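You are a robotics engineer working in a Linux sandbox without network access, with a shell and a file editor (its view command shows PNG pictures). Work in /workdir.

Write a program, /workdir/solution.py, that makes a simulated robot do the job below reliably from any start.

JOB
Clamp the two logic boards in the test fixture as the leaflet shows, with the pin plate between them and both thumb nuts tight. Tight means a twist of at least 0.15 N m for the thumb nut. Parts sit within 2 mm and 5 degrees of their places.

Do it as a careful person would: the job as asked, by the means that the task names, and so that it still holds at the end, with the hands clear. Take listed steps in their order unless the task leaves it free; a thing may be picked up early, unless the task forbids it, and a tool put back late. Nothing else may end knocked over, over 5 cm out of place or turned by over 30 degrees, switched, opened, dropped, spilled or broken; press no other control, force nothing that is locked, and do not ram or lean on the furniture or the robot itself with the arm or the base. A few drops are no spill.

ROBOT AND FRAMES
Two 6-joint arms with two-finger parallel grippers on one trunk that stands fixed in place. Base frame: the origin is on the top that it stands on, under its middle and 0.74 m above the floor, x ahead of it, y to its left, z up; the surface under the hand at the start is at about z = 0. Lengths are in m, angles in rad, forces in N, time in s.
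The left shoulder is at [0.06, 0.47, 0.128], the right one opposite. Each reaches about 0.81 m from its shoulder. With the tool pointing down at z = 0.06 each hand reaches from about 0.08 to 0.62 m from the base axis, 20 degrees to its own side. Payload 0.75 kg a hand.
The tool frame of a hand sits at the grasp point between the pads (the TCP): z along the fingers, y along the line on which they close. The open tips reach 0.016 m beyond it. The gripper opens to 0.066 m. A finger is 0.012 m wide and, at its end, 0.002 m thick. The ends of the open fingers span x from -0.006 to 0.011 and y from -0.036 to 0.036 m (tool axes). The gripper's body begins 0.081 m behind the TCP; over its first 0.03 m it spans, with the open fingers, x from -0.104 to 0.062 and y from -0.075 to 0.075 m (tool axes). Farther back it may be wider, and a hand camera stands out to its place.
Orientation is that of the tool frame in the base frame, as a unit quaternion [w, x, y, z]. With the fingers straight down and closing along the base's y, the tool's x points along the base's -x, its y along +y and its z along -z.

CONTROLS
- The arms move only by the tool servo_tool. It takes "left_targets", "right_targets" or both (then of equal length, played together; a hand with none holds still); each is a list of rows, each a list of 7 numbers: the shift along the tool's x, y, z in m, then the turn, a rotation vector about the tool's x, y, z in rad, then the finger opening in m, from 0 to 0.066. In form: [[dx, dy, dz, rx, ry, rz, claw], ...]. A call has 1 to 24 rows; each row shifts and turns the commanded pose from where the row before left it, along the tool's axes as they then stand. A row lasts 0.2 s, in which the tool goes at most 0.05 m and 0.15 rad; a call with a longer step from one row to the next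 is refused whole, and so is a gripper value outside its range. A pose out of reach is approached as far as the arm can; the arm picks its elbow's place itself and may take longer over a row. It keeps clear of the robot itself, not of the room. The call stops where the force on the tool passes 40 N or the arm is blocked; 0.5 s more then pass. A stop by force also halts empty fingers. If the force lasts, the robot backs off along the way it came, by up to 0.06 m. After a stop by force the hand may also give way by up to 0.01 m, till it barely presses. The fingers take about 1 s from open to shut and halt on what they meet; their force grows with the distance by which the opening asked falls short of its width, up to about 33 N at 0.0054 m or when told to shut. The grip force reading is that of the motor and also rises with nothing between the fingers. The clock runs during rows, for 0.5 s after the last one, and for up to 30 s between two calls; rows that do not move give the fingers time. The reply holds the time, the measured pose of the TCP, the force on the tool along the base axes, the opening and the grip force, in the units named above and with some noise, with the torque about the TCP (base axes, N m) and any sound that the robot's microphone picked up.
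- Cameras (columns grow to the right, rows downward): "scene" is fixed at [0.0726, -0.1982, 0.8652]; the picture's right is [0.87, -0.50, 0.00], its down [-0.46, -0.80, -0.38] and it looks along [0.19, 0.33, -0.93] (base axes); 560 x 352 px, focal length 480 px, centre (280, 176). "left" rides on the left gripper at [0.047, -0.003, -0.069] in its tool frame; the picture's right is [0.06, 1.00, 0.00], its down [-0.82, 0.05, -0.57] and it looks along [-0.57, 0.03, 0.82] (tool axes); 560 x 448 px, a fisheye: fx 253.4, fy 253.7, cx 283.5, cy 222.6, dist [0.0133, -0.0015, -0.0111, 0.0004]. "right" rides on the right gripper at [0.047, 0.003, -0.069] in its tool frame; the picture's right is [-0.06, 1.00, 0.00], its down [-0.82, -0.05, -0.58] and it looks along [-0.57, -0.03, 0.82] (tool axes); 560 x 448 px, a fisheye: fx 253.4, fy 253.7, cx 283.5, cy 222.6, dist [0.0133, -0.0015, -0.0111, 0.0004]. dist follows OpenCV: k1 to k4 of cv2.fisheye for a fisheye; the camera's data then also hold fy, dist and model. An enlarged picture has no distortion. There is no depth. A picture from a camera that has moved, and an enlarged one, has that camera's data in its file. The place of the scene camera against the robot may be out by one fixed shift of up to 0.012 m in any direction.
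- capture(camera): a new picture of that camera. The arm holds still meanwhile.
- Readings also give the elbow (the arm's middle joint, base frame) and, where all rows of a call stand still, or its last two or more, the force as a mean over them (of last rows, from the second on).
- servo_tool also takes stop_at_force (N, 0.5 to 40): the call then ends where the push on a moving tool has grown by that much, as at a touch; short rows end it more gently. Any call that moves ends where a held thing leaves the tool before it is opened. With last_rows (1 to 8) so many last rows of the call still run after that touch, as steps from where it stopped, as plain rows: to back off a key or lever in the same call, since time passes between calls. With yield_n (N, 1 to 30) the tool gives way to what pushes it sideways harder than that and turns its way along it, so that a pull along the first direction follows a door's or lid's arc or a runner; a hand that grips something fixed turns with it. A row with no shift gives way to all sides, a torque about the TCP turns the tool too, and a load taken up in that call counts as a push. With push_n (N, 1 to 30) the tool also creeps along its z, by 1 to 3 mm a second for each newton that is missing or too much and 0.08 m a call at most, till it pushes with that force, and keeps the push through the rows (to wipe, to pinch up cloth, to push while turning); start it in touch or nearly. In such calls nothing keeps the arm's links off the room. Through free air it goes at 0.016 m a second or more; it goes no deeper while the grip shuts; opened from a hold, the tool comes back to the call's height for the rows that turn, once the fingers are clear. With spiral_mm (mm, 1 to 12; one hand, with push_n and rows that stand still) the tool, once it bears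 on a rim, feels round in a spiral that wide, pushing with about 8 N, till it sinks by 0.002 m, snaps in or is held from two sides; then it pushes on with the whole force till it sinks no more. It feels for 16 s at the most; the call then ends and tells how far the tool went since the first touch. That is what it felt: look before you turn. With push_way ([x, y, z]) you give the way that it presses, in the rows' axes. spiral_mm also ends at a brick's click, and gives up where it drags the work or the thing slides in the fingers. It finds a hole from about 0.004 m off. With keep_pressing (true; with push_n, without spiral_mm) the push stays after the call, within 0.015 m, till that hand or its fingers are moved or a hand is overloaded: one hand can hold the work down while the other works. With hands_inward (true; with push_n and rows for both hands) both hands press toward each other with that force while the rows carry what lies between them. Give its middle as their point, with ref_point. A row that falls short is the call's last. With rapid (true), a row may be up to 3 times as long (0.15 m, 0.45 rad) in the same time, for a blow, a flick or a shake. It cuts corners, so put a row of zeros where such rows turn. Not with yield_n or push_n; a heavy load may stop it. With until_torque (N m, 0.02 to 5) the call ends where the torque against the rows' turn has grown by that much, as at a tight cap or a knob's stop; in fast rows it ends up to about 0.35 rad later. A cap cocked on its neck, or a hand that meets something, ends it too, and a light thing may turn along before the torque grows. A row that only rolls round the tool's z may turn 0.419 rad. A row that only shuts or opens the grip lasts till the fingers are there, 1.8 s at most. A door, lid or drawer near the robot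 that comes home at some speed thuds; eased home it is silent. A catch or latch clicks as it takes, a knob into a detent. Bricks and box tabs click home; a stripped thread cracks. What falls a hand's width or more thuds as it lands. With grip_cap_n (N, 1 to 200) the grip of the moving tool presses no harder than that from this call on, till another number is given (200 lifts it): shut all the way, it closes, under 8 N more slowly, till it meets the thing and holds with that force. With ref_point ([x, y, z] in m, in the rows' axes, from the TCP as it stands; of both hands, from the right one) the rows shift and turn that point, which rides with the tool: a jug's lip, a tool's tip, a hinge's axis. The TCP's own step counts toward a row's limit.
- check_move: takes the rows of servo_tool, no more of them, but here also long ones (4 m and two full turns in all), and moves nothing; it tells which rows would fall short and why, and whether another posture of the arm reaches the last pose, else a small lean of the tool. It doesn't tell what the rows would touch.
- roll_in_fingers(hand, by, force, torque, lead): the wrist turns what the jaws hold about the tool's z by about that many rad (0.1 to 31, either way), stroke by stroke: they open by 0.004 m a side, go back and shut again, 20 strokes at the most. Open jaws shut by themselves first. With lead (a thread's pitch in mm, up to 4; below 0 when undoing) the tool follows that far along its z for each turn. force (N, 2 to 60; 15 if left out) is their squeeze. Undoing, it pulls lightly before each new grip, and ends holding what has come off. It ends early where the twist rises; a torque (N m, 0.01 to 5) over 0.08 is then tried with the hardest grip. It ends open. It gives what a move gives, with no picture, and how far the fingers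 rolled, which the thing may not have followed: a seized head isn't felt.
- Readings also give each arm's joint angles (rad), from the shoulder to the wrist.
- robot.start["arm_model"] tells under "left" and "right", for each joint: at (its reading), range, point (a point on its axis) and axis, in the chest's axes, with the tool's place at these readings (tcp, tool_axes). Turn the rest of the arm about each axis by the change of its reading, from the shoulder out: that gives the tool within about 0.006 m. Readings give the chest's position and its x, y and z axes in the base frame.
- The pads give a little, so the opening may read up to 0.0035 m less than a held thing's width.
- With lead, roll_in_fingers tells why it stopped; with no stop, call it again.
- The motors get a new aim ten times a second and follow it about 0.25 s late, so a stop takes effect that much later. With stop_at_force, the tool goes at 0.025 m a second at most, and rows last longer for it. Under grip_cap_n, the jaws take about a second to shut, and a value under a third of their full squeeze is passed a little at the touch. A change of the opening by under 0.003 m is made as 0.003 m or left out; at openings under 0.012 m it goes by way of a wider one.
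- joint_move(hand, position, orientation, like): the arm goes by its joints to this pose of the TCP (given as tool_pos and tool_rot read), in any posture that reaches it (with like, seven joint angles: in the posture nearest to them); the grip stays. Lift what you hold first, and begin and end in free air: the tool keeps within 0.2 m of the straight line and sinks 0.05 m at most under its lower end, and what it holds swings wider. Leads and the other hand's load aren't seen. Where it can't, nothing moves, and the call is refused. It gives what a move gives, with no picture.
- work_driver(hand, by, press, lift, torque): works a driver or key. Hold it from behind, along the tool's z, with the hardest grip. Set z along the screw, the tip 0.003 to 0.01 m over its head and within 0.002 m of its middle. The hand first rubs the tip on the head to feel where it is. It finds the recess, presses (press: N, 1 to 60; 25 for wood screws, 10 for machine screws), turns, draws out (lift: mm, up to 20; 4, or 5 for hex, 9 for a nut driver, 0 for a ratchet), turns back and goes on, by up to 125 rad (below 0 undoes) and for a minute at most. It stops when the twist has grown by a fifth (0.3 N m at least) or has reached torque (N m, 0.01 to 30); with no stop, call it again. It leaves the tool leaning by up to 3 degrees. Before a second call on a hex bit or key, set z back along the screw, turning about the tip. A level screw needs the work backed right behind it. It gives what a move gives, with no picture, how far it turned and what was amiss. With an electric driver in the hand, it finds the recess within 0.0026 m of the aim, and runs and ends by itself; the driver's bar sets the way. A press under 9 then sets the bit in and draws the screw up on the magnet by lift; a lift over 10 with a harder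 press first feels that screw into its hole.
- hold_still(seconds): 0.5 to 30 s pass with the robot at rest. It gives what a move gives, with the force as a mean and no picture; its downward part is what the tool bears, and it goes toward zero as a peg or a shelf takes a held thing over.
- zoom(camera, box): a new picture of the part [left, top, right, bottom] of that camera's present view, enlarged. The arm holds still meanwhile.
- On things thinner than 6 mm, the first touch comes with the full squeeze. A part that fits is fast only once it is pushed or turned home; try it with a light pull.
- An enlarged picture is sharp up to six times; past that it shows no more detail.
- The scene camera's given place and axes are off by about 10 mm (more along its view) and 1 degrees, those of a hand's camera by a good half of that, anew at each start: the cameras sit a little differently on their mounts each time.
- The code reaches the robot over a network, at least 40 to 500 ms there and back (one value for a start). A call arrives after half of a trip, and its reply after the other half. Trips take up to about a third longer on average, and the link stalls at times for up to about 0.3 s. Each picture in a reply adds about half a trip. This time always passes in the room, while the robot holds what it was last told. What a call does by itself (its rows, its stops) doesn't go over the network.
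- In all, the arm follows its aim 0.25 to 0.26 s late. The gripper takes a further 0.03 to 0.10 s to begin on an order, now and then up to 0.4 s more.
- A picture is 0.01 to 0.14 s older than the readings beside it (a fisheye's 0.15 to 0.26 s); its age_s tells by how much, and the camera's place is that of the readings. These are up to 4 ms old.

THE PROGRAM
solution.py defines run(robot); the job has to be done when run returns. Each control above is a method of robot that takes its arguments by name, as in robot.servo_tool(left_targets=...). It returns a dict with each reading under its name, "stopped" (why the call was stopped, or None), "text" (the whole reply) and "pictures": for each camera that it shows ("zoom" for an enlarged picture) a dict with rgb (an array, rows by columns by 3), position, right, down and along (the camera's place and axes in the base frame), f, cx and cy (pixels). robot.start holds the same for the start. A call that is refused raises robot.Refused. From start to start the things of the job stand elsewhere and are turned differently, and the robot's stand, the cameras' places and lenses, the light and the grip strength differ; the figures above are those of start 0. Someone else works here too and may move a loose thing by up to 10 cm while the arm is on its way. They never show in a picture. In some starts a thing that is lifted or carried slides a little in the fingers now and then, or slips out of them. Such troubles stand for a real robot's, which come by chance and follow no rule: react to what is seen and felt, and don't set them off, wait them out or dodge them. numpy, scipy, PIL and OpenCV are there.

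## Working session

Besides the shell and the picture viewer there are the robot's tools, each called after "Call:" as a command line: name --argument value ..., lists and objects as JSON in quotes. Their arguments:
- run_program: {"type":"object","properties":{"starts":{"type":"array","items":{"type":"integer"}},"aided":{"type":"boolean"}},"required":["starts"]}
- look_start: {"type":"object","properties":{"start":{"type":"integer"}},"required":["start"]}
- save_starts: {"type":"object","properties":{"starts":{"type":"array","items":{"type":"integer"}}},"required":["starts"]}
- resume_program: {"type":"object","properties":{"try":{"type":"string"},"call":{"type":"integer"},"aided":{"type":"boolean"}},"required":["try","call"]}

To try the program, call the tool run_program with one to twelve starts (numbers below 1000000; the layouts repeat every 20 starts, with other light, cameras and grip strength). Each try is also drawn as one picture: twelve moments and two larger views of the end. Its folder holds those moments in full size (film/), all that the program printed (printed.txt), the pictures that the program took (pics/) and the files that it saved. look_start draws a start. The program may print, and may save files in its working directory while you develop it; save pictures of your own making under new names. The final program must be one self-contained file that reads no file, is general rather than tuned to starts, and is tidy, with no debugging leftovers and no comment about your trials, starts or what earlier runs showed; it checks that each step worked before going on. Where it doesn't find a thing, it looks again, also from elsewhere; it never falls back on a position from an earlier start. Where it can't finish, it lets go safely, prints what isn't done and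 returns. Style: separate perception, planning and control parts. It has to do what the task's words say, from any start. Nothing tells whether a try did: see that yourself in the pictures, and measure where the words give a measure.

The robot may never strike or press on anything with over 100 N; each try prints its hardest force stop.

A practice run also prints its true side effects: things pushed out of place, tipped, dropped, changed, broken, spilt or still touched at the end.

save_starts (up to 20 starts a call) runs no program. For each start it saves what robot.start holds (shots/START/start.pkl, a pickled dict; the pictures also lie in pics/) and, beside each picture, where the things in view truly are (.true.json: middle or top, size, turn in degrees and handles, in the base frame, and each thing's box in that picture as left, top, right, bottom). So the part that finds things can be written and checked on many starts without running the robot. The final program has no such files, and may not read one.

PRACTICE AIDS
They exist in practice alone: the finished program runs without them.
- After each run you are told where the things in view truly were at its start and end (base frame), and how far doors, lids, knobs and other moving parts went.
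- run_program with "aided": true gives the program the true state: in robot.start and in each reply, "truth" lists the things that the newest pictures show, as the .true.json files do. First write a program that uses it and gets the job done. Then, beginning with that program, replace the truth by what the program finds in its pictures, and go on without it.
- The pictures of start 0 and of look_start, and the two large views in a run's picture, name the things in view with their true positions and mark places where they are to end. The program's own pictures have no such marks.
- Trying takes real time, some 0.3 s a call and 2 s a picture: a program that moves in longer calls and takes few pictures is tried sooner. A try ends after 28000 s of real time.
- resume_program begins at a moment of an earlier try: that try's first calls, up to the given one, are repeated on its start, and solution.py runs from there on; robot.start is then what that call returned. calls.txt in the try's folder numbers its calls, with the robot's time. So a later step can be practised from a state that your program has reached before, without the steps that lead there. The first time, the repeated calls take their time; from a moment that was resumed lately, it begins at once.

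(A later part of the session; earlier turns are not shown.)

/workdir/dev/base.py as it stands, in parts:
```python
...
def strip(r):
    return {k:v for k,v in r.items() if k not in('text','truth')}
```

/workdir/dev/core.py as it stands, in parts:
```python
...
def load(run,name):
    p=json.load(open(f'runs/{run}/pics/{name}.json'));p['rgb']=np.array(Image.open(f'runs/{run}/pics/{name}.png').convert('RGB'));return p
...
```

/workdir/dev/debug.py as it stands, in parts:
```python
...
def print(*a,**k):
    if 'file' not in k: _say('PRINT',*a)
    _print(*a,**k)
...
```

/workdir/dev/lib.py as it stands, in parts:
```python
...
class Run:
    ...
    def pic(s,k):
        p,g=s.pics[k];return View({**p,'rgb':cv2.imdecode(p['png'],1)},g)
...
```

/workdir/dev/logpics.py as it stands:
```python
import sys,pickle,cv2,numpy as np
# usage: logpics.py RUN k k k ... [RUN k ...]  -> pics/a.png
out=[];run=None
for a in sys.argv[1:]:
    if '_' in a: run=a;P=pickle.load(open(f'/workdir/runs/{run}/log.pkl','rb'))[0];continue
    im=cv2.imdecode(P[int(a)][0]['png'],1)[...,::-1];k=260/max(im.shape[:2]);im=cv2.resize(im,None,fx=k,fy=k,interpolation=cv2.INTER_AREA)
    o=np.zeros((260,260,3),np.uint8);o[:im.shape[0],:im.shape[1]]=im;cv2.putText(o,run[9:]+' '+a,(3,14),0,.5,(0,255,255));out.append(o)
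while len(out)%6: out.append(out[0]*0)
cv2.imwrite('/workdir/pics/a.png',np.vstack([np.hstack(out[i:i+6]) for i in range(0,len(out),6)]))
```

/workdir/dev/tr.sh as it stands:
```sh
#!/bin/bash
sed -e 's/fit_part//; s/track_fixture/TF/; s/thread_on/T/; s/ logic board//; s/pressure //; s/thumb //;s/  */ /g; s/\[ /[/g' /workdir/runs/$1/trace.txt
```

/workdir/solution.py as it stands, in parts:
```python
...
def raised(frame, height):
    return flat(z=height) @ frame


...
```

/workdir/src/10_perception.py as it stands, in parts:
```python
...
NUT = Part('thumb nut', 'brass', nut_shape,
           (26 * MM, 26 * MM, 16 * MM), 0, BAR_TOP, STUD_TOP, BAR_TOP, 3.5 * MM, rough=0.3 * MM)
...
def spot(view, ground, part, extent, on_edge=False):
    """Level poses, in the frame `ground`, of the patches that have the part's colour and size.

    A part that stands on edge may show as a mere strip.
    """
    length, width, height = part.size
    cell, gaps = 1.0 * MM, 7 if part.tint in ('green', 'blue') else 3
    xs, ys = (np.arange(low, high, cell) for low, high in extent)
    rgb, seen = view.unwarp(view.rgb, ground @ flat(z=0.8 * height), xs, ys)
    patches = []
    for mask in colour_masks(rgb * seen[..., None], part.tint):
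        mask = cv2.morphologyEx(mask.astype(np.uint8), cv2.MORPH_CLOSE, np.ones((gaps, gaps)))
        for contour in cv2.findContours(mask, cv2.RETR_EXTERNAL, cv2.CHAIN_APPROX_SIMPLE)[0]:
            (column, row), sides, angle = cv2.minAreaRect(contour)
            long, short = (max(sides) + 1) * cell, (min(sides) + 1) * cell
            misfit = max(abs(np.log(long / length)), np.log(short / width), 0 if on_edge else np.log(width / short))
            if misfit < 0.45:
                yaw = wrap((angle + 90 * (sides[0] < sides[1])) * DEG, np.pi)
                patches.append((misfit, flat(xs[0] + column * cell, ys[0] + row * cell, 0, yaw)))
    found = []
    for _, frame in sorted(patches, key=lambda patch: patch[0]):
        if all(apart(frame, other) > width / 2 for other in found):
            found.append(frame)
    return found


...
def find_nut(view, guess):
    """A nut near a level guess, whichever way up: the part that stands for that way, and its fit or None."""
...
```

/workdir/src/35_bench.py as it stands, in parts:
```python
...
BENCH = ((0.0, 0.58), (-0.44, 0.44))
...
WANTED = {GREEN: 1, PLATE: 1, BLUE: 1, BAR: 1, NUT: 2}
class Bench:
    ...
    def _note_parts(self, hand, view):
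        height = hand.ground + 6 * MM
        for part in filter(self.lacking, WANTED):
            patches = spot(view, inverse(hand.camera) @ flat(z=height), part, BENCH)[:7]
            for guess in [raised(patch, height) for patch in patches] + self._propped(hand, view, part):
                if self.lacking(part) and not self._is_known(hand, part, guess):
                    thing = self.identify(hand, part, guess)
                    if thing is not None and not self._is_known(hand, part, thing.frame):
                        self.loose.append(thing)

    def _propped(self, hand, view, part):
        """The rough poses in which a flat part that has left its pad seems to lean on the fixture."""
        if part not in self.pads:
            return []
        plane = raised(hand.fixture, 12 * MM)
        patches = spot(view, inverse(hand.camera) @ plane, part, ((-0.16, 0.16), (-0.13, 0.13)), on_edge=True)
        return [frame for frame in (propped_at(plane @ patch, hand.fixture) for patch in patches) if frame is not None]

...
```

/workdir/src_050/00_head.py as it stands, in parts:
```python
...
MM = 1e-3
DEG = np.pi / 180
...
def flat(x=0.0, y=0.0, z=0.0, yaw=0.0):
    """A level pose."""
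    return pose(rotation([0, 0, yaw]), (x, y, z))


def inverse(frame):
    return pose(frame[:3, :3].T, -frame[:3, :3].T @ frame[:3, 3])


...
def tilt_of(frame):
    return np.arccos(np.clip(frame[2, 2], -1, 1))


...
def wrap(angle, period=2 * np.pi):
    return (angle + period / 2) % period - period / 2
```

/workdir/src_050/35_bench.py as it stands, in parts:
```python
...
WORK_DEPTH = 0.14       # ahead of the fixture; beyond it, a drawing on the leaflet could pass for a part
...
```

Call:
run_program --starts '[2,5,7]'

```text
start 2: the program ran to its end; ended at 1716 s after 1118 calls; force stops 0; side effects: none; picture: runs/053_start2/film.png
truly, at the start (base frame, m): green logic board middle [0.135, 0.125, 0.016], turned -104.0 degrees; pin plate middle [0.122, -0.17, 0.017], turned -69.0 degrees; blue logic board middle [0.222, -0.175, 0.016], turned -12.0 degrees; pressure bar middle [0.22, 0.145, 0.018], turned -81.0 degrees; thumb nut middle [0.256, -0.006, 0.014], turned 159.0 degrees; thumb nut middle [0.25, -0.06, 0.014], turned 90.0 degrees; test fixture leaflet middle [0.44, -0.031, 0.133], turned -92.0 degrees; grey job board middle [0.18, -0.025, 0.007], turned -90.0 degrees; test fixture middle [0.155, -0.025, 0.035], turned -90.0 degrees; pencil middle [0.503, -0.419, 0.089], turned -29.0 degrees; marker pen middle [0.533, -0.418, 0.072], turned 17.0 degrees; pen middle [0.506, -0.45, 0.075], turned 29.0 degrees; pen middle [0.555, -0.421, 0.075], turned -152.0 degrees; pen pot middle [0.531, -0.435, 0.049], turned -90.0 degrees; pencil middle [0.558, -0.45, 0.089], turned 150.0 degrees; pen middle [0.529, -0.463, 0.075], turned 91.0 degrees
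truly, at the end (base frame, m): pin plate middle [0.155, -0.026, 0.041], turned -90.0 degrees; blue logic board middle [0.155, -0.026, 0.045], turned -90.0 degrees; pressure bar middle [0.155, -0.025, 0.051], turned -90.0 degrees; thumb nut middle [0.155, 0.027, 0.063], turned 70.0 degrees; thumb nut middle [0.154, -0.077, 0.063], turned -146.0 degrees; pencil middle [0.503, -0.419, 0.089], turned -29.0 degrees; pen middle [0.506, -0.45, 0.075], turned 29.0 degrees; marker pen middle [0.533, -0.418, 0.072], turned 17.0 degrees; pen middle [0.529, -0.463, 0.075], turned 91.0 degrees; pen middle [0.555, -0.421, 0.075], turned -152.0 degrees; pencil middle [0.558, -0.45, 0.089], turned 150.0 degrees; tissue box middle [0.5, 0.505, 0.085], turned -82.0 degrees; pen pot middle [0.531, -0.435, 0.049], turned -90.0 degrees; test fixture leaflet middle [0.44, -0.031, 0.133], turned -92.0 degrees; duct tape middle [0.5, -0.56, 0.024], turned -90.0 degrees; grey job board middle [0.18, -0.025, 0.007], turned -90.0 degrees
thumb nut: INJECTED leaning at 108 73 298
thumb nut: INJECTED upright at 23 33
thumb nut: there was no room for the fingers
thumb nut: it had fallen over
thumb nut: INJECTED leaning at -98 13 157
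thumb nut: INJECTED upright at -64 1
thumb nut: it had fallen over
thumb nut: it had fallen over
thumb nut: it does not stay where it was seen
thumb nut: it had fallen over
Done: the boards are clamped and both thumb nuts are tight.

start 5: the program ran to its end; ended at 8592 s after 4246 calls; force stops 0; side effects: none; picture: runs/053_start5/film.png
truly, at the start (base frame, m): green logic board middle [0.185, 0.175, 0.016], turned -104.0 degrees; pin plate middle [0.172, -0.12, 0.017], turned -69.0 degrees; blue logic board middle [0.272, -0.125, 0.016], turned -12.0 degrees; pressure bar middle [0.27, 0.195, 0.018], turned -81.0 degrees; thumb nut middle [0.3, 0.06, 0.014], turned 90.0 degrees; thumb nut middle [0.316, -0.035, 0.014], turned 50.0 degrees; test fixture middle [0.205, 0.025, 0.035], turned -90.0 degrees; grey job board middle [0.23, 0.025, 0.007], turned -90.0 degrees; test fixture leaflet middle [0.504, 0.011, 0.133], turned -90.0 degrees
truly, at the end (base frame, m): pin plate middle [0.205, 0.025, 0.041], turned -91.0 degrees; blue logic board middle [0.205, 0.025, 0.045], turned -91.0 degrees; pressure bar middle [0.205, 0.025, 0.052], turned -90.0 degrees; thumb nut middle [0.206, 0.077, 0.063], turned 45.0 degrees; thumb nut middle [0.239, 0.178, 0.019], turned 89.0 degrees; pencil middle [0.553, -0.369, 0.089], turned -29.0 degrees; pen middle [0.556, -0.4, 0.075], turned 29.0 degrees; marker pen middle [0.583, -0.368, 0.072], turned 17.0 degrees; pen middle [0.579, -0.413, 0.075], turned 91.0 degrees; pen middle [0.605, -0.371, 0.075], turned -152.0 degrees; pencil middle [0.608, -0.4, 0.089], turned 150.0 degrees; pen pot middle [0.581, -0.385, 0.049], turned -90.0 degrees; tissue box middle [0.55, 0.555, 0.085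], turned -82.0 degrees; duct tape middle [0.55, -0.51, 0.024], turned -90.0 degrees; test fixture leaflet middle [0.504, 0.011, 0.133], turned -90.0 degrees; test fixture middle [0.205, 0.025, 0.035], turned -90.0 degrees
thumb nut: INJECTED leaning at -111 -12 232
thumb nut: INJECTED upright at 30 46
thumb nut: it had fallen over
thumb nut: INJECTED leaning at -83 26 226
thumb nut: it had fallen over
thumb nut: it does not stay where it was seen
thumb nut: it does not stay where it was seen
thumb nut: it does not stay where it was seen
thumb nut: it does not stay where it was seen
thumb nut: it does not stay where it was seen
thumb nut: it does not stay where it was seen
thumb nut: it does not stay where it was seen
thumb nut: it does not stay where it was seen
thumb nut: it does not stay where it was seen
thumb nut: it does not stay where it was seen
thumb nut: it does not stay where it was seen
thumb nut: it does not stay where it was seen
thumb nut: it does not stay where it was seen
thumb nut: it does not stay where it was seen
thumb nut: it does not stay where it was seen
thumb nut: it does not stay where it was seen
thumb nut: it does not stay where it was seen
thumb nut: it does not stay where it was seen
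thumb nut: it does not stay where it was seen
thumb nut: it does not stay where it was seen
thumb nut: it does not stay where it was seen
thumb nut: it does not stay where it was seen
thumb nut: it does not stay where it was seen
thumb nut: it does not stay where it was seen
thumb nut: it does not stay where it was seen
thumb nut: it does not stay where it was seen
thumb nut: it does not stay where it was seen
thumb nut: it does not stay where it was seen
thumb nut: it does not stay where it was seen
thumb nut: it does not stay where it was seen
thumb nut: it does not stay where it was seen
thumb nut: it does not stay where it was seen
thumb nut: it does not stay where it was seen
thumb nut: it does not stay where it was seen
thumb nut: it does not stay where it was seen
thumb nut: it does not stay where it was seen
thumb nut: it does not stay where it was seen
Gave up: the thumb nut would not go on. Not done: thumb nut

start 7: the program ran to its end; ended at 2633 s after 2451 calls; force stops 0; side effects: none; picture: runs/053_start7/film.png
truly, at the start (base frame, m): green logic board middle [0.185, 0.125, 0.016], turned -104.0 degrees; pin plate middle [0.172, -0.17, 0.017], turned -69.0 degrees; blue logic board middle [0.272, -0.175, 0.016], turned -12.0 degrees; pressure bar middle [0.27, 0.145, 0.018], turned -81.0 degrees; thumb nut middle [0.302, -0.009, 0.014], turned -120.0 degrees; thumb nut middle [0.315, -0.07, 0.014], turned 28.0 degrees; test fixture leaflet middle [0.476, 0.039, 0.133], turned -93.0 degrees; test fixture middle [0.205, -0.025, 0.035], turned -90.0 degrees; grey job board middle [0.23, -0.025, 0.007], turned -90.0 degrees; pencil middle [0.553, -0.419, 0.089], turned -29.0 degrees; marker pen middle [0.583, -0.418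, 0.072], turned 17.0 degrees; pen middle [0.556, -0.45, 0.075], turned 29.0 degrees; pen middle [0.605, -0.421, 0.075], turned -152.0 degrees
truly, at the end (base frame, m): pin plate middle [0.205, -0.025, 0.041], turned -90.0 degrees; blue logic board middle [0.205, -0.025, 0.045], turned -90.0 degrees; pressure bar middle [0.205, -0.025, 0.052], turned -90.0 degrees; thumb nut middle [0.23, -0.113, 0.014], turned -69.0 degrees; thumb nut middle [0.255, -0.101, 0.014], turned 83.0 degrees; pencil middle [0.553, -0.419, 0.089], turned -29.0 degrees; pen middle [0.556, -0.45, 0.075], turned 29.0 degrees; marker pen middle [0.583, -0.418, 0.072], turned 17.0 degrees; pen middle [0.58, -0.462, 0.075], turned 91.0 degrees; pen middle [0.605, -0.421, 0.075], turned -152.0 degrees; tissue box middle [0.55, 0.505, 0.085], turned -82.0 degrees; pencil middle [0.608, -0.45, 0.089], turned 150.0 degrees; pen pot middle [0.581, -0.434, 0.049], turned -90.0 degrees; test fixture leaflet middle [0.476, 0.039, 0.133], turned -93.0 degrees; duct tape middle [0.55, -0.56, 0.024], turned -90.0 degrees; test fixture middle [0.205, -0.025, 0.035], turned -90.0 degrees
thumb nut: INJECTED leaning at 89 20 77
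thumb nut: INJECTED upright at 78 47
thumb nut: the thumb nut is nowhere to be seen
thumb nut: the thumb nut is nowhere to be seen
thumb nut: the thumb nut is nowhere to be seen
thumb nut: the thumb nut is nowhere to be seen
thumb nut: the thumb nut is nowhere to be seen
thumb nut: the thumb nut is nowhere to be seen
thumb nut: the thumb nut is nowhere to be seen
thumb nut: the thumb nut is nowhere to be seen
thumb nut: the thumb nut is nowhere to be seen
thumb nut: the thumb nut is nowhere to be seen
thumb nut: the thumb nut is nowhere to be seen
thumb nut: the thumb nut is nowhere to be seen
thumb nut: the thumb nut is nowhere to be seen
thumb nut: the thumb nut is nowhere to be seen
thumb nut: the thumb nut is nowhere to be seen
thumb nut: the thumb nut is nowhere to be seen
thumb nut: the thumb nut is nowhere to be seen
thumb nut: the thumb nut is nowhere to be seen
thumb nut: the thumb nut is nowhere to be seen
thumb nut: the thumb nut is nowhere to be seen
thumb nut: the thumb nut is nowhere to be seen
thumb nut: the thumb nut is nowhere to be seen
thumb nut: the thumb nut is nowhere to be seen
thumb nut: the thumb nut is nowhere to be seen
thumb nut: the thumb nut is nowhere to be seen
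thumb nut: the thumb nut is nowhere to be seen
thumb nut: the thumb nut is nowhere to be seen
thumb nut: the thumb nut is nowhere to be seen
thumb nut: the thumb nut is nowhere to be seen
thumb nut: the thumb nut is nowhere to be seen
thumb nut: the thumb nut is nowhere to be seen
thumb nut: the thumb nut is nowhere to be seen
thumb nut: the thumb nut is nowhere to be seen
thumb nut: the thumb nut is nowhere to be seen
thumb nut: the thumb nut is nowhere to be seen
thumb nut: the thumb nut is nowhere to be seen
thumb nut: the thumb nut is nowhere to be seen
thumb nut: the thumb nut is nowhere to be seen
Gave up: the thumb nut would not go on. Not done: thumb nut, thumb nut
```

```bash
cd /workdir; n=$(grep -n "PRINT" runs/053_start5/trace.txt | sed -n 5p | cut -d: -f1); dev/tr.sh 053_start5 | sed -n "$((n-22)),$((n+75))p" | cut -c1-150 | sed 's/identify.find_nut.find_part/FN/'
```

```text
 #147 pic127@501 approach/FN: nut S [-0.7 -0.1 -1.3 -0. 0.7 0. ] n=93 share=0.66
[502] l roll_over/pick_up/reach/settle step [-0.3 -0.3 -42.7] miss [-1.1 -0.5 1.1] F [0.4 0.1 0.4] p 0.0 w 37.4
 #148 pic128@503 roll_over/pick_up/follow: nut S [-3. 1.1 -0.3 0. -0.5 0.4] n=110 share=0.79
 -- nut in fixture [-136.9 142.4 4.9] tilt [-0.9 -0.4] | in hand [26.9 2.4 42.3]
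[504] l roll_over/pick_up/straddle/lower step [-3.3 13.5 -14.4] miss [0.7 -0.3 1.5] F [1.2 0.7 0.8] p 0.4 w 37.4
[505] l roll_over/pick_up/straddle/lower step [0.2 -1.7 -4.7] miss [-0.2 0.9 0.3] F [-0.7 0.7 0.3] p -0.1 w 37.4
[506] l roll_over/pick_up/straddle/lower step [1.1 -2.9 -3.4] miss [0.6 1.7 0.2] F [-1.2 1.9 -0.5] p -0.9 w 37.4
[507] l roll_over/pick_up/straddle/lower step [0.2 -3.8 -3.3] miss [0.8 1.4 0.1] F [-1.6 0.8 0.4] p 0.0 w 37.4
[508] l roll_over/pick_up/straddle/lower step [0.1 -3.4 -3.3] miss [0.1 1.3 -0.1] F [-1. 2.2 0.8] p 0.4 w 37.4
[509] l roll_over/pick_up/straddle/settle step [0.6 -2.9 -2.3] miss [0.5 1.8 0.5] F [-1.2 2.4 0.7] p 0.3 w 37.4
[510] l roll_over/pick_up/straddle/settle step [-0.5 -1.8 0. ] miss [0.4 -0.7 0.7] F [0.3 0.5 0.2] p -0.2 w 37.4
[511] l roll_over/pick_up/straddle/settle step [-0.4 0.7 -1.2] miss [0.2 0.2 -0.2] F [0.2 1. 0.9] p 0.5 w 37.4
[512] l roll_over/pick_up/straddle/settle step [-0.2 -0.2 0. ] miss [-1.1 0.2 -0.6] F [0.2 0.4 -1. ] p -1.4 w 37.4
[513] l opening (0,) -> 24.1 g 30.9 F [0. 0.3 -0.3]
[514] l roll_over/pick_up/lift step [0. 0. 15.] miss [0.4 0.5 0.4] F [-0.1 0. -2.7] p -3.1 w 24.1
[515] l roll_over/travel/rise step [0. 0. 54.4] miss [-0.4 0.5 -0.5] F [-0.8 -0.5 -3.2] p -3.6 w 24.1
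[517] l roll_over/travel step [-90.1 5.7 0.5] miss [0. 1. -2.2] F [-1.8 2. -1. ] p -1.4 w 24.1
[518] l roll_over/travel step [-0. -1. -65.5] miss [0.8 0.6 -0.5] F [0.9 -0.2 0.7] p 0.0 w 24.1
[519] l roll_over/lower step [-3.3 -0.7 -1.9] miss [1.2 -0.5 -1.1] F [2.3 -0.6 1.3] p 0.6 w 24.1
[520] l roll_over/lower step [-3.7 0.5 -1.5] miss [3.5 -0.5 1.3] F [4.1 -0.2 7.7] p 7.0 w 24.1
[521] l opening (0.038000000000000006,) -> 38.1 g 0.0 F [-2.3 1.4 0.3]
[522] l roll_over/draw_back/lift step [0. 0. 25.] miss [-0.6 0.3 -2.7] F [0.3 -0.4 -2.4] p -3.1 w 38.1
PRINT nut: it had fallen over
[523] l run/run/let_go/rise step [0. 0. 49.6] miss [-0.1 -0.5 -1.5] F [0.1 0.1 -1.5] p -2.2 w 38.1
[525] l approach/travel step [-16.4 0.9 1.5] miss [0.8 -0.1 0.7] F [1.7 -2.3 -0.5] p -1.2 w 66.1
 #149 pic129@526 approach/FN: nut [6.1 2.1 -23.2 -33.1 -4. 0.9] n=81 share=0.48
 #150 pic129@526 approach/FN: nut D [-1.1 4.9 -14. 11.4 17.6 -2.2] n=73 share=0.43
 #151 pic129@526 approach/FN: nut S [0.5 -1.6 2.7 -1. -1. -90.2] n=118 share=0.94
 #152 pic129@526 approach/FN: nut S [8.5 0. -1. 0.5 -21.7 2.7] n=80 share=0.62
[528] l approach/travel step [-11.3 1.6 -0.7] miss [-0.3 -0.4 1.3] F [1.2 -2. 0.1] p -0.6 w 66.1
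[531] l approach/search/vantages/travel step [40.2 -76.5 188.8] miss [-0.3 -0.8 -1.2] F [-2.2 3.5 -2.8] p -3.5 w 66.1
 #153 pic132@533 approach/search/identify/find_part: nut [12.3 -9.5 -18.3 -9. 18.2 0.3] n=45 share=0.27
[534] l approach/search/vantages/travel step [-39.7 60.8 -68.8] miss [0.7 -1.7 0. ] F [2.3 -3. 1.1] p 0.0 w 66.1
 #154 pic134@536 approach/search/identify/find_part: nut [72.7 -6.5 -60.3 -7.4 3.8 10.3] n=97 share=0.58
 #155 pic135@537 search/FN: nut [-2. -6. -3.3 -9.1 7.1 -1.4] n=67 share=0.40
 #156 pic135@537 search/FN: nut D [-1.2 -6.9 2.2 -23.4 5.5 -1.1] n=63 share=0.38
 #157 pic135@537 search/FN: nut S [-0.5 -0.6 -4.3 1.8 1.7 -91.3] n=117 share=0.87
 #158 pic135@537 search/FN: nut S [5.1 -0.1 0.4 0. -1.5 0.4] n=93 share=0.56
[539] l approach/travel step [2.7 12. -120.1] miss [0.3 -0.3 2.2] F [0.1 -1.2 0.6] p 0.0 w 66.1
[542] l approach/search/vantages/travel step [36.3 -70. 187.9] miss [0. -1.1 -0.6] F [-1.9 3. -3.1] p -3.7 w 66.1
 #159 pic138@544 approach/search/identify/find_part: nut [-6.2 7.1 -16.5 5.1 -24.8 1. ] n=45 share=0.27
 #160 pic139@545 approach/search/identify/find_part: nut [-41.2 -24.5 44.2 8.9 29.7 -1.9] n=53 share=0.35
[546] l approach/search/vantages/travel step [-40. 61.1 -69.4] miss [-1.3 -1.2 -0.9] F [2.1 -2.4 1.4] p 0.0 w 66.1
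 #161 pic141@548 approach/search/identify/find_part: nut [14.9 -3.9 -14.2 21.9 1.4 0.3] n=47 share=0.28
 #162 pic142@549 approach/search/identify/find_part: nut [73.7 -15.4 -61.6 -6.4 4.4 11.3] n=98 share=0.58
 #163 pic143@550 search/FN: nut [-2. -5.5 -3.2 -8.4 7.1 -1.3] n=71 share=0.42
 #164 pic143@550 search/FN: nut D [-0.2 -2. -2.2 10.2 -3.6 -0.7] n=58 share=0.40
[551] l approach/search/vantages/travel step [101.3 61.2 -19.1] miss [1.5 2.1 -1.1] F [-2.4 0.6 -0.4] p 0.0 w 66.1
 #165 pic145@553 search/FN: nut [-0.2 -9.5 -24.8 -9.2 28.4 1.8] n=74 share=0.44
 #166 pic145@553 search/FN: nut D [5. -11.5 -33.8 -13.6 14.9 -2.9] n=71 share=0.42
 #167 pic145@553 search/FN: nut S [2.1 -3. -3.1 2.1 2.1 -90.5] n=117 share=0.91
 #168 pic145@553 search/FN: nut S [-4. -2.4 -18.6 0.1 4.5 -2. ] n=72 share=0.56
[555] l approach/travel step [-96.9 -53.1 -99. ] miss [-0.4 0.5 -0.3] F [0.8 -2.3 1.1] p 0.0 w 66.1
[558] l approach/search/vantages/travel step [35.8 -69.5 190.4] miss [0.4 -0.7 -0.5] F [-2.2 3.4 -2.4] p -3.5 w 66.1
 #169 pic148@560 approach/search/identify/find_part: nut [-3.6 4.8 -11.5 5.7 -24. 1.1] n=45 share=0.27
 #170 pic149@561 approach/search/identify/find_part: nut [8.1 -9.2 -13.5 -11.2 19.7 2.2] n=44 share=0.26
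 #171 pic150@562 approach/search/identify/find_part: nut [-27.1 14.2 25. 16.1 -18.9 3.1] n=41 share=0.24
[563] l approach/search/vantages/travel step [-40.4 60.7 -69.5] miss [1.8 -0.2 -0.6] F [2.1 -2.1 0.9] p 0.0 w 66.1
 #172 pic152@565 approach/search/identify/find_part: nut [15.1 -4. -14.3 21.4 2. 0.4] n=52 share=0.31
 #173 pic153@566 approach/search/identify/find_part: nut [73.2 -21.6 -63.4 -5.9 5.5 10.2] n=94 share=0.56
[568] l approach/search/vantages/travel step [98.2 60.2 -19.4] miss [0.7 2.3 -0.4] F [-1.7 1.6 -0.3] p 0.0 w 66.1
 #174 pic156@570 search/FN: nut [-0.7 -9.4 -23.3 -8.5 28.8 1.7] n=73 share=0.43
 #175 pic156@570 search/FN: nut D [4.5 -11.6 -32.4 -14.4 15.8 -3.1] n=73 share=0.43
 #176 pic156@570 search/FN: nut S [2.5 -2.9 -3.2 2.1 2.1 -90.7] n=116 share=0.91
 #177 pic156@570 search/FN: nut S [-4.9 -3.2 -23. 0. 3.3 -1.3] n=73 share=0.57
[572] l approach/travel step [-96. -53.6 -99.7] miss [-0.8 0.4 1.1] F [-0.2 -0.9 -0.8] p 0.0 w 66.1
[575] l approach/search/vantages/travel step [36.1 -69.1 189. ] miss [-0.4 -0.5 -1. ] F [-1.4 0.9 -2. ] p -1.2 w 66.1
 #178 pic159@577 approach/search/identify/find_part: nut [-10.1 4.3 6.8 7.8 16.5 -1.3] n=48 share=0.29
[578] l approach/search/vantages/travel step [-39.6 60.5 -69. ] miss [1.8 0. -1.3] F [2.6 -3. 0.5] p 0.0 w 66.1
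 #179 pic161@580 approach/search/identify/find_part: nut [13.6 -5.5 -14. 21.2 -1.2 -0.3] n=49 share=0.29
 #180 pic162@581 approach/search/identify/find_part: nut [67.4 -13.5 -56.7 -5.3 2.8 -10.3] n=89 share=0.53
[582] l approach/search/vantages/travel step [98.2 60. -18.7] miss [2.5 -0.6 -0.5] F [-1.1 0.8 -0.9] p 0.0 w 66.1
 #181 pic164@584 search/FN: nut [-0.6 -6.6 -10.8 -8.5 17.4 0. ] n=71 share=0.42
 #182 pic164@584 search/FN: nut D [4.5 -12. -35.1 -12.7 16.2 2.2] n=79 share=0.47
 #183 pic164@584 search/FN: nut S [1.9 -3.2 -3.5 2.1 2.1 -90.6] n=118 share=0.92
 #184 pic164@584 search/FN: nut S [-3.2 -1.5 -14.9 0.1 5.4 -2.7] n=73 share=0.57
[586] l approach/travel step [-98.1 -51.2 -99.6] miss [-0.9 0.4 0.9] F [0.6 -2.2 -0.3] p 0.0 w 66.1
 #185 pic165@587 approach/FN: nut [7.8 1.1 -33.5 -2.5 -22.7 -0.5] n=58 share=0.35
 #186 pic165@587 approach/FN: nut D [1.8 0.8 -32.4 -5.8 28.8 1.1] n=62 share=0.37
[589] l approach/search/vantages/travel step [36.5 -68.6 189.2] miss [-1.2 -0.9 0.4] F [-1.8 3.1 -2.3] p -2.0 w 66.1
 #187 pic167@591 approach/search/identify/find_part: nut [28.5 -12.8 -29. -30.1 7.8 -1.8] n=43 share=0.26
[592] l approach/search/vantages/travel step [-38.8 60.9 -70.4] miss [0.1 0.5 0.2] F [2.1 -2.3 0.4] p 0.0 w 66.1
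 #188 pic169@594 approach/search/identify/find_part: nut [-3. -6.4 3.2 -5.3 10.3 1. ] n=48 share=0.29
 #189 pic170@595 approach/search/identify/find_part: nut [24.5 -6. -21.4 -7.8 4.9 0. ] n=49 share=0.29
[596] l approach/search/vantages/travel step [99.9 59.5 -20.2] miss [-0.6 0. 0.6] F [-2. 1.5 -0.6] p 0.0 w 66.1
 #190 pic172@598 search/FN: nut [-0.4 -6.3 -11.1 -6.7 17.7 -0. ] n=66 share=0.39
 #191 pic172@598 search/FN: nut D [1.6 -6. -7.8 -8.6 9.1 -0. ] n=69 share=0.41
 #192 pic172@598 search/FN: nut S [2. -2.6 -3.5 2.1 2.1 -90.5] n=118 share=0.92
 #193 pic172@598 search/FN: nut S [-5.6 -3.6 -25. -0.2 4.1 4.7] n=71 share=0.56
[600] l approach/travel step [-95. -51.4 -100.7] miss [-0.6 1.1 -0.4] F [0.5 -2.7 0. ] p 0.0 w 66.1
 #194 pic173@601 approach/FN: nut [-2.9 2. -17.2 -6. 43.6 1.2] n=61 share=0.36
 #195 pic173@601 approach/FN: nut D [1.9 1.3 -32.4 -3.5 28.5 0.6] n=61 share=0.36
PRINT nut: it does not stay where it was seen
[603] l approach/search/vantages/travel step [36.2 -69.7 190.5] miss [-0.7 -0.7 -0.1] F [-2.3 2.9 -1.7] p -1.7 w 66.1
 #196 pic175@605 approach/search/identify/find_part: nut [-5.9 -1.3 2.2 -9.3 20.4 1.8] n=43 share=0.26
[606] l approach/search/vantages/travel step [-39.3 60.7 -69.9] miss [0.7 1.3 -0.9] F [2.2 -2.9 1.3] p 0.0 w 66.1
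 #197 pic177@608 approach/search/identify/find_part: nut [13.7 -4.4 -13.2 21.4 -0. -0. ] n=52 share=0.31
 #198 pic178@609 approach/search/identify/find_part: nut [38.9 -10.2 -31.8 -20.4 1.9 0.6] n=60 share=0.36
```

```bash
cd /workdir; python dev/logpics.py 053_start5 128 129 130 136 165 173 053_start7 60 61 62 63 64 65 >/dev/null; python - <<'E'
import pickle
P,L,C,M=pickle.load(open('/workdir/runs/053_start7/log.pkl','rb'))
print(len(P))
E
grep -n "PRINT\|INJECT" runs/053_start7/trace.txt | head -5;  n=$(grep -n "PRINT" runs/053_start7/trace.txt | sed -n 2p | cut -d: -f1); dev/tr.sh 053_start7 | sed -n "$((n)),$((n+24))p" | cut -c1-150 | sed 's/identify.find_nut.find_part/FN/'
```

```text
1810
243:INJECT leaning at 89 20 77
251:PRINT thumb nut: INJECTED leaning at 89 20 77
269:INJECT upright at 78 47
276:PRINT thumb nut: INJECTED upright at 78 47
320:PRINT thumb nut: the thumb nut is nowhere to be seen
PRINT nut: INJECTED upright at 78 47
[235] r approach/search/vantages/travel step [-0.1 8.7 155.8] miss [-0.7 -1. 1.1] F [-2. -2.9 -2.5] p -4.1 w 66.0
 #91 pic89@237 approach/search/identify/find_part: nut [26.7 -6. -46.9 -10.6 7.1 -0.1] n=59 share=0.35
 #92 pic90@238 approach/search/identify/find_part: nut [-22.1 -1.5 -41.1 -0.4 -8.8 -0.1] n=57 share=0.34
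 #93 pic91@239 approach/search/identify/find_part: nut [33.4 -11.7 -57.4 14.4 -7.6 8.1] n=60 share=0.36
[240] r approach/search/vantages/travel step [-39.3 -59. -71.1] miss [0. 0.3 0.7] F [2.5 1.9 0.7] p 0.0 w 66.0
 #94 pic93@242 approach/search/identify/find_part: nut [30.1 -5.5 -33.1 20.5 -17.5 -3.4] n=56 share=0.33
 #95 pic94@243 approach/search/identify/find_part: nut [26.7 -3.2 -32.3 -17.8 -2.6 0.7] n=56 share=0.33
[244] r approach/search/vantages/travel step [100. -60.3 -20.7] miss [0.2 -0.9 -0.6] F [-1.4 -2. -1. ] p 0.0 w 66.0
[246] r approach/search/vantages/travel step [-50.2 220.9 -9.4] miss [-0.9 0.9 -0.1] F [-2.5 -4.5 -2. ] p 0.0 w 66.0
 #96 pic97@248 approach/search/identify/find_part: nut [-35.1 61.3 -73.3 -2.2 -11.4 -8.2] n=112 share=0.67
 #97 pic98@249 approach/search/identify/find_part: nut [55.5 3.9 -51.2 5.1 5.4 -6.8] n=100 share=0.71
 #98 pic99@250 approach/search/identify/find_part: nut [-51.8 21.9 -52.2 -6.3 -3.2 -5.6] n=120 share=0.71
 #99 pic100@251 approach/search/identify/find_part: nut [-6.5 -11. 11. -28.3 -14.5 2.9] n=57 share=0.34
[252] r approach/search/vantages/travel step [60.9 -120.9 80.1] miss [0.7 0.6 0.9] F [2.3 3.5 1.8] p 3.8 w 66.0
 #100 pic106@258 approach/search/identify/find_part: nut [1.6 12.9 -47. -18.4 -18. 0.1] n=62 share=0.37
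[259] r approach/search/vantages/travel step [-200.7 -0.6 -70.9] miss [-0.4 -1. 1.2] F [0.2 2.8 1.1] p 0.0 w 66.0
 #101 pic108@261 approach/search/identify/find_part: nut [23.5 -6.5 -14.3 -17.3 -18.9 3.9] n=53 share=0.32
 #102 pic109@262 approach/search/identify/find_part: nut [35.2 1. -22.2 -1.5 -21.8 -0.3] n=52 share=0.31
 #103 pic110@263 approach/search/identify/find_part: nut [22.8 -3.8 -19.7 11.8 28. -2.3] n=62 share=0.44
[264] r search/vantages/use/travel step [210.4 -209. 48.8] miss [-1.2 -0.9 -0.7] F [-1.1 -0.5 -2.8] p -3.9 w 66.0
[265] l approach/search/vantages/travel step [-78.3 -230.3 40. ] miss [-1.7 0.5 0.7] F [-2. 2.9 -2.2] p -1.1 w 66.0
 #104 pic112@267 approach/search/identify/find_part: nut [-7.3 -54.4 64.1 -14.3 -1.3 -0.1] n=92 share=0.74
 #105 pic114@269 approach/search/identify/find_part: nut [-11. 8.6 -23.1 -1.2 -22.6 0. ] n=48 share=0.29
 #106 pic115@270 approach/search/identify/find_part: nut [-54.1 -5. 60.5 -3.9 8.9 1.1] n=127 share=0.76
```

View /workdir/pics/a.png

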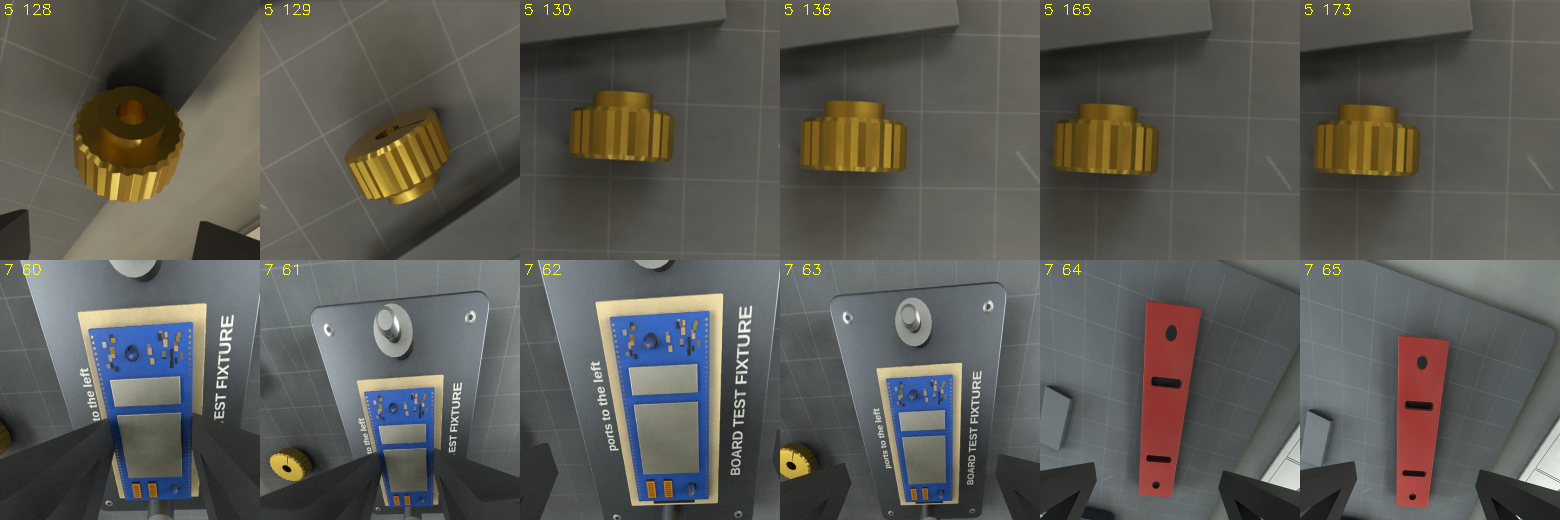

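```bash
cd /workdir; cp -r src src_053; python - <<'E'
def sub(f,a,b):
    s=open(f).read();assert s.count(a)==1,(f,a,s.count(a));open(f,'w').write(s.replace(a,b))
P='src/10_perception.py'
sub(P,'''    A part that stands on edge may show as a mere strip.
    """
    length, width, height = part.size
    cell, gaps = 1.0 * MM, 7 if part.tint in ('green', 'blue') else 3
''','''    A flat part that stands on edge may show as a mere strip, and two nuts side by side as one patch.
    """
    def misfit(*sides):
        narrow = np.log(width / min(sides)) * (0 if on_edge else 0.6 if part.tint == 'brass' else 1)
        return max(abs(np.log(max(sides) / length)), np.log(min(sides) / width), narrow)

    length, width, height = part.size
    cell, gaps = 1.0 * MM, 7 if part.tint in ('green', 'blue') else 3
''')
sub(P,'''            misfit = max(abs(np.log(long / length)), np.log(short / width), 0 if on_edge else np.log(width / short))
            if misfit < 0.45:
                yaw = wrap((angle + 90 * (sides[0] < sides[1])) * DEG, np.pi)
                patches.append((misfit, flat(xs[0] + column * cell, ys[0] + row * cell, 0, yaw)))
''','''            yaw = wrap((angle + 90 * (sides[0] < sides[1])) * DEG, np.pi)
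            frame = flat(xs[0] + column * cell, ys[0] + row * cell, 0, yaw)
            if misfit(long, short) < 0.45:
                patches.append((misfit(long, short), frame))
            elif part.tint == 'brass' and misfit(long / 2, short) < 0.45:
                patches += [(misfit(long / 2, short) + 0.1, frame @ flat(x=side * long / 4)) for side in (-1, 1)]
''')
E
cat > /tmp/sp.py <<'E'
exec(open('/workdir/dev/lib.py').read())
r=Run('053_start7')
for k in (88,92,96,101,107,111):
    p=r.pics[k][0]
    if p.get('model')!='fisheye': print(k,'zoom');continue
    v=r.pic(k);print(k,[ (f[:2,3]*1e3).round().astype(int).tolist() for f in spot(v,inverse(v.given)@flat(z=.012),NUT,BENCH)])
r=Run('053_start5')
for k in (130,136,165,173):
    v=r.pic(k);g=inverse(v.given)@flat(.239,.178,.006)
    part,f=find_nut(v,g);print(k,part.fallen,part.turns,f and (round(f.share,2),(v.given@f.frame)[:3,3]*1e3,tilt_of(v.given@f.frame)/DEG))
# rank of the true nuts in the first overview of earlier runs
import collections
ranks=[];counts=[]
for d in sorted(glob.glob('/workdir/runs/04[0-9]_*/log.pkl'))[-40:]:
    r=Run(d.split('/')[-2]);k=next(i for i,(p,g) in enumerate(r.pics) if p is not None and p.get('model')=='fisheye' and i>=2)
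    v=r.pic(k);ps=spot(v,inverse(v.given)@flat(z=.012),NUT,BENCH)
    near=[i for i,f in enumerate(ps) if .22<f[0,3]<.36 and abs(f[1,3])<.1];ranks.append(near);counts.append(len(ps))
print(ranks,counts)
E
python /tmp/sp.py
```

```text
88 [[434, -180], [235, -137], [259, -125], [484, 25], [462, -51], [438, -94]]
92 [[469, -27], [232, -133], [256, -122], [439, -71], [441, -158]]
96 [[466, 60], [480, -70], [450, -105], [505, 10], [235, -133], [260, -121], [452, -199], [560, 69], [492, 136]]
101 [[456, 144], [422, -88], [420, -176], [438, 66], [233, -135], [256, -125], [444, -46]]
107 [[236, -129], [261, -117], [557, 61], [521, -28], [484, -164], [482, -76]]
111 [[462, 85], [488, 33], [490, 156], [243, -71], [265, -61], [538, 70]]
130 True 1 (0.89, array([229.22, 181.55,   2.97]), np.float64(3.9558176626519392))
136 True 1 (0.89, array([229.2 , 181.39,   3.37]), np.float64(5.673259595805108))
165 True 1 (0.9, array([229.28, 181.16,   3.67]), np.float64(5.614649304911208))
173 True 1 (0.91, array([229.25, 181.43,   3.52]), np.float64(5.900134352103788))
[[0, 1], [0], [0, 1], [0, 1], [0], [2, 3], [0, 1], [0, 1], [0, 1], [0, 1], [3, 4], [0, 1], [0, 1], [0, 2], [0], [1, 2], [0], [1, 2], [], [3, 4], [0, 1], [0, 1], [0, 1], [0, 1], [1, 2], [2, 3]] [6, 5, 7, 6, 3, 8, 7, 4, 8, 6, 8, 5, 4, 6, 5, 7, 3, 7, 2, 8, 5, 5, 7, 4, 7, 7]
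```

```bash
cd /workdir; python - <<'E'
def sub(f,a,b):
    s=open(f).read();assert s.count(a)==1,(f,a,s.count(a));open(f,'w').write(s.replace(a,b))
B='src/35_bench.py'
sub(B,'''        height = hand.ground + 6 * MM
        for part in filter(self.lacking, WANTED):
            patches = spot(view, inverse(hand.camera) @ flat(z=height), part, BENCH)[:7]
            for guess in [raised(patch, height) for patch in patches] + self._propped(hand, view, part):
''','''        height = hand.ground + 6 * MM
        for part in filter(self.lacking, WANTED):
            patches = spot(view, inverse(hand.camera) @ flat(z=height), part, BENCH)
            patches.sort(key=lambda patch: patch[0, 3] > hand.fixture[0, 3] + WORK_DEPTH + 20 * MM)
            for guess in [raised(patch, height) for patch in patches[:7]] + self._propped(hand, view, part):
''')
E
awk 'length>120' src/*.py; dev/build.sh; python -m pyflakes solution.py 2>&1 | head; python dev/firstplan.py solution.py 2>&1 | tail -3; cp solution.py solution_054.py; cp -r src src_054
```

```text
python3.13: No module named pyflakes
(0.255, -0.025) l yaw 180 x   0 pitch   0 | r yaw   0 x   0 pitch   0 | r yaw   0 x   0 pitch   0 | l yaw 180 x   0 pitch   0
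(0.305, 0.025) l yaw 180 x   0 pitch   0 | r yaw   0 x   0 pitch   0 | r yaw   0 x   0 pitch   0 | l yaw 180 x   0 pitch   0
(0.205, 0.075) l yaw 180 x   0 pitch   0 | r yaw   0 x   0 pitch   0 | r yaw   0 x   0 pitch   0 | l yaw 180 x   0 pitch   0
```

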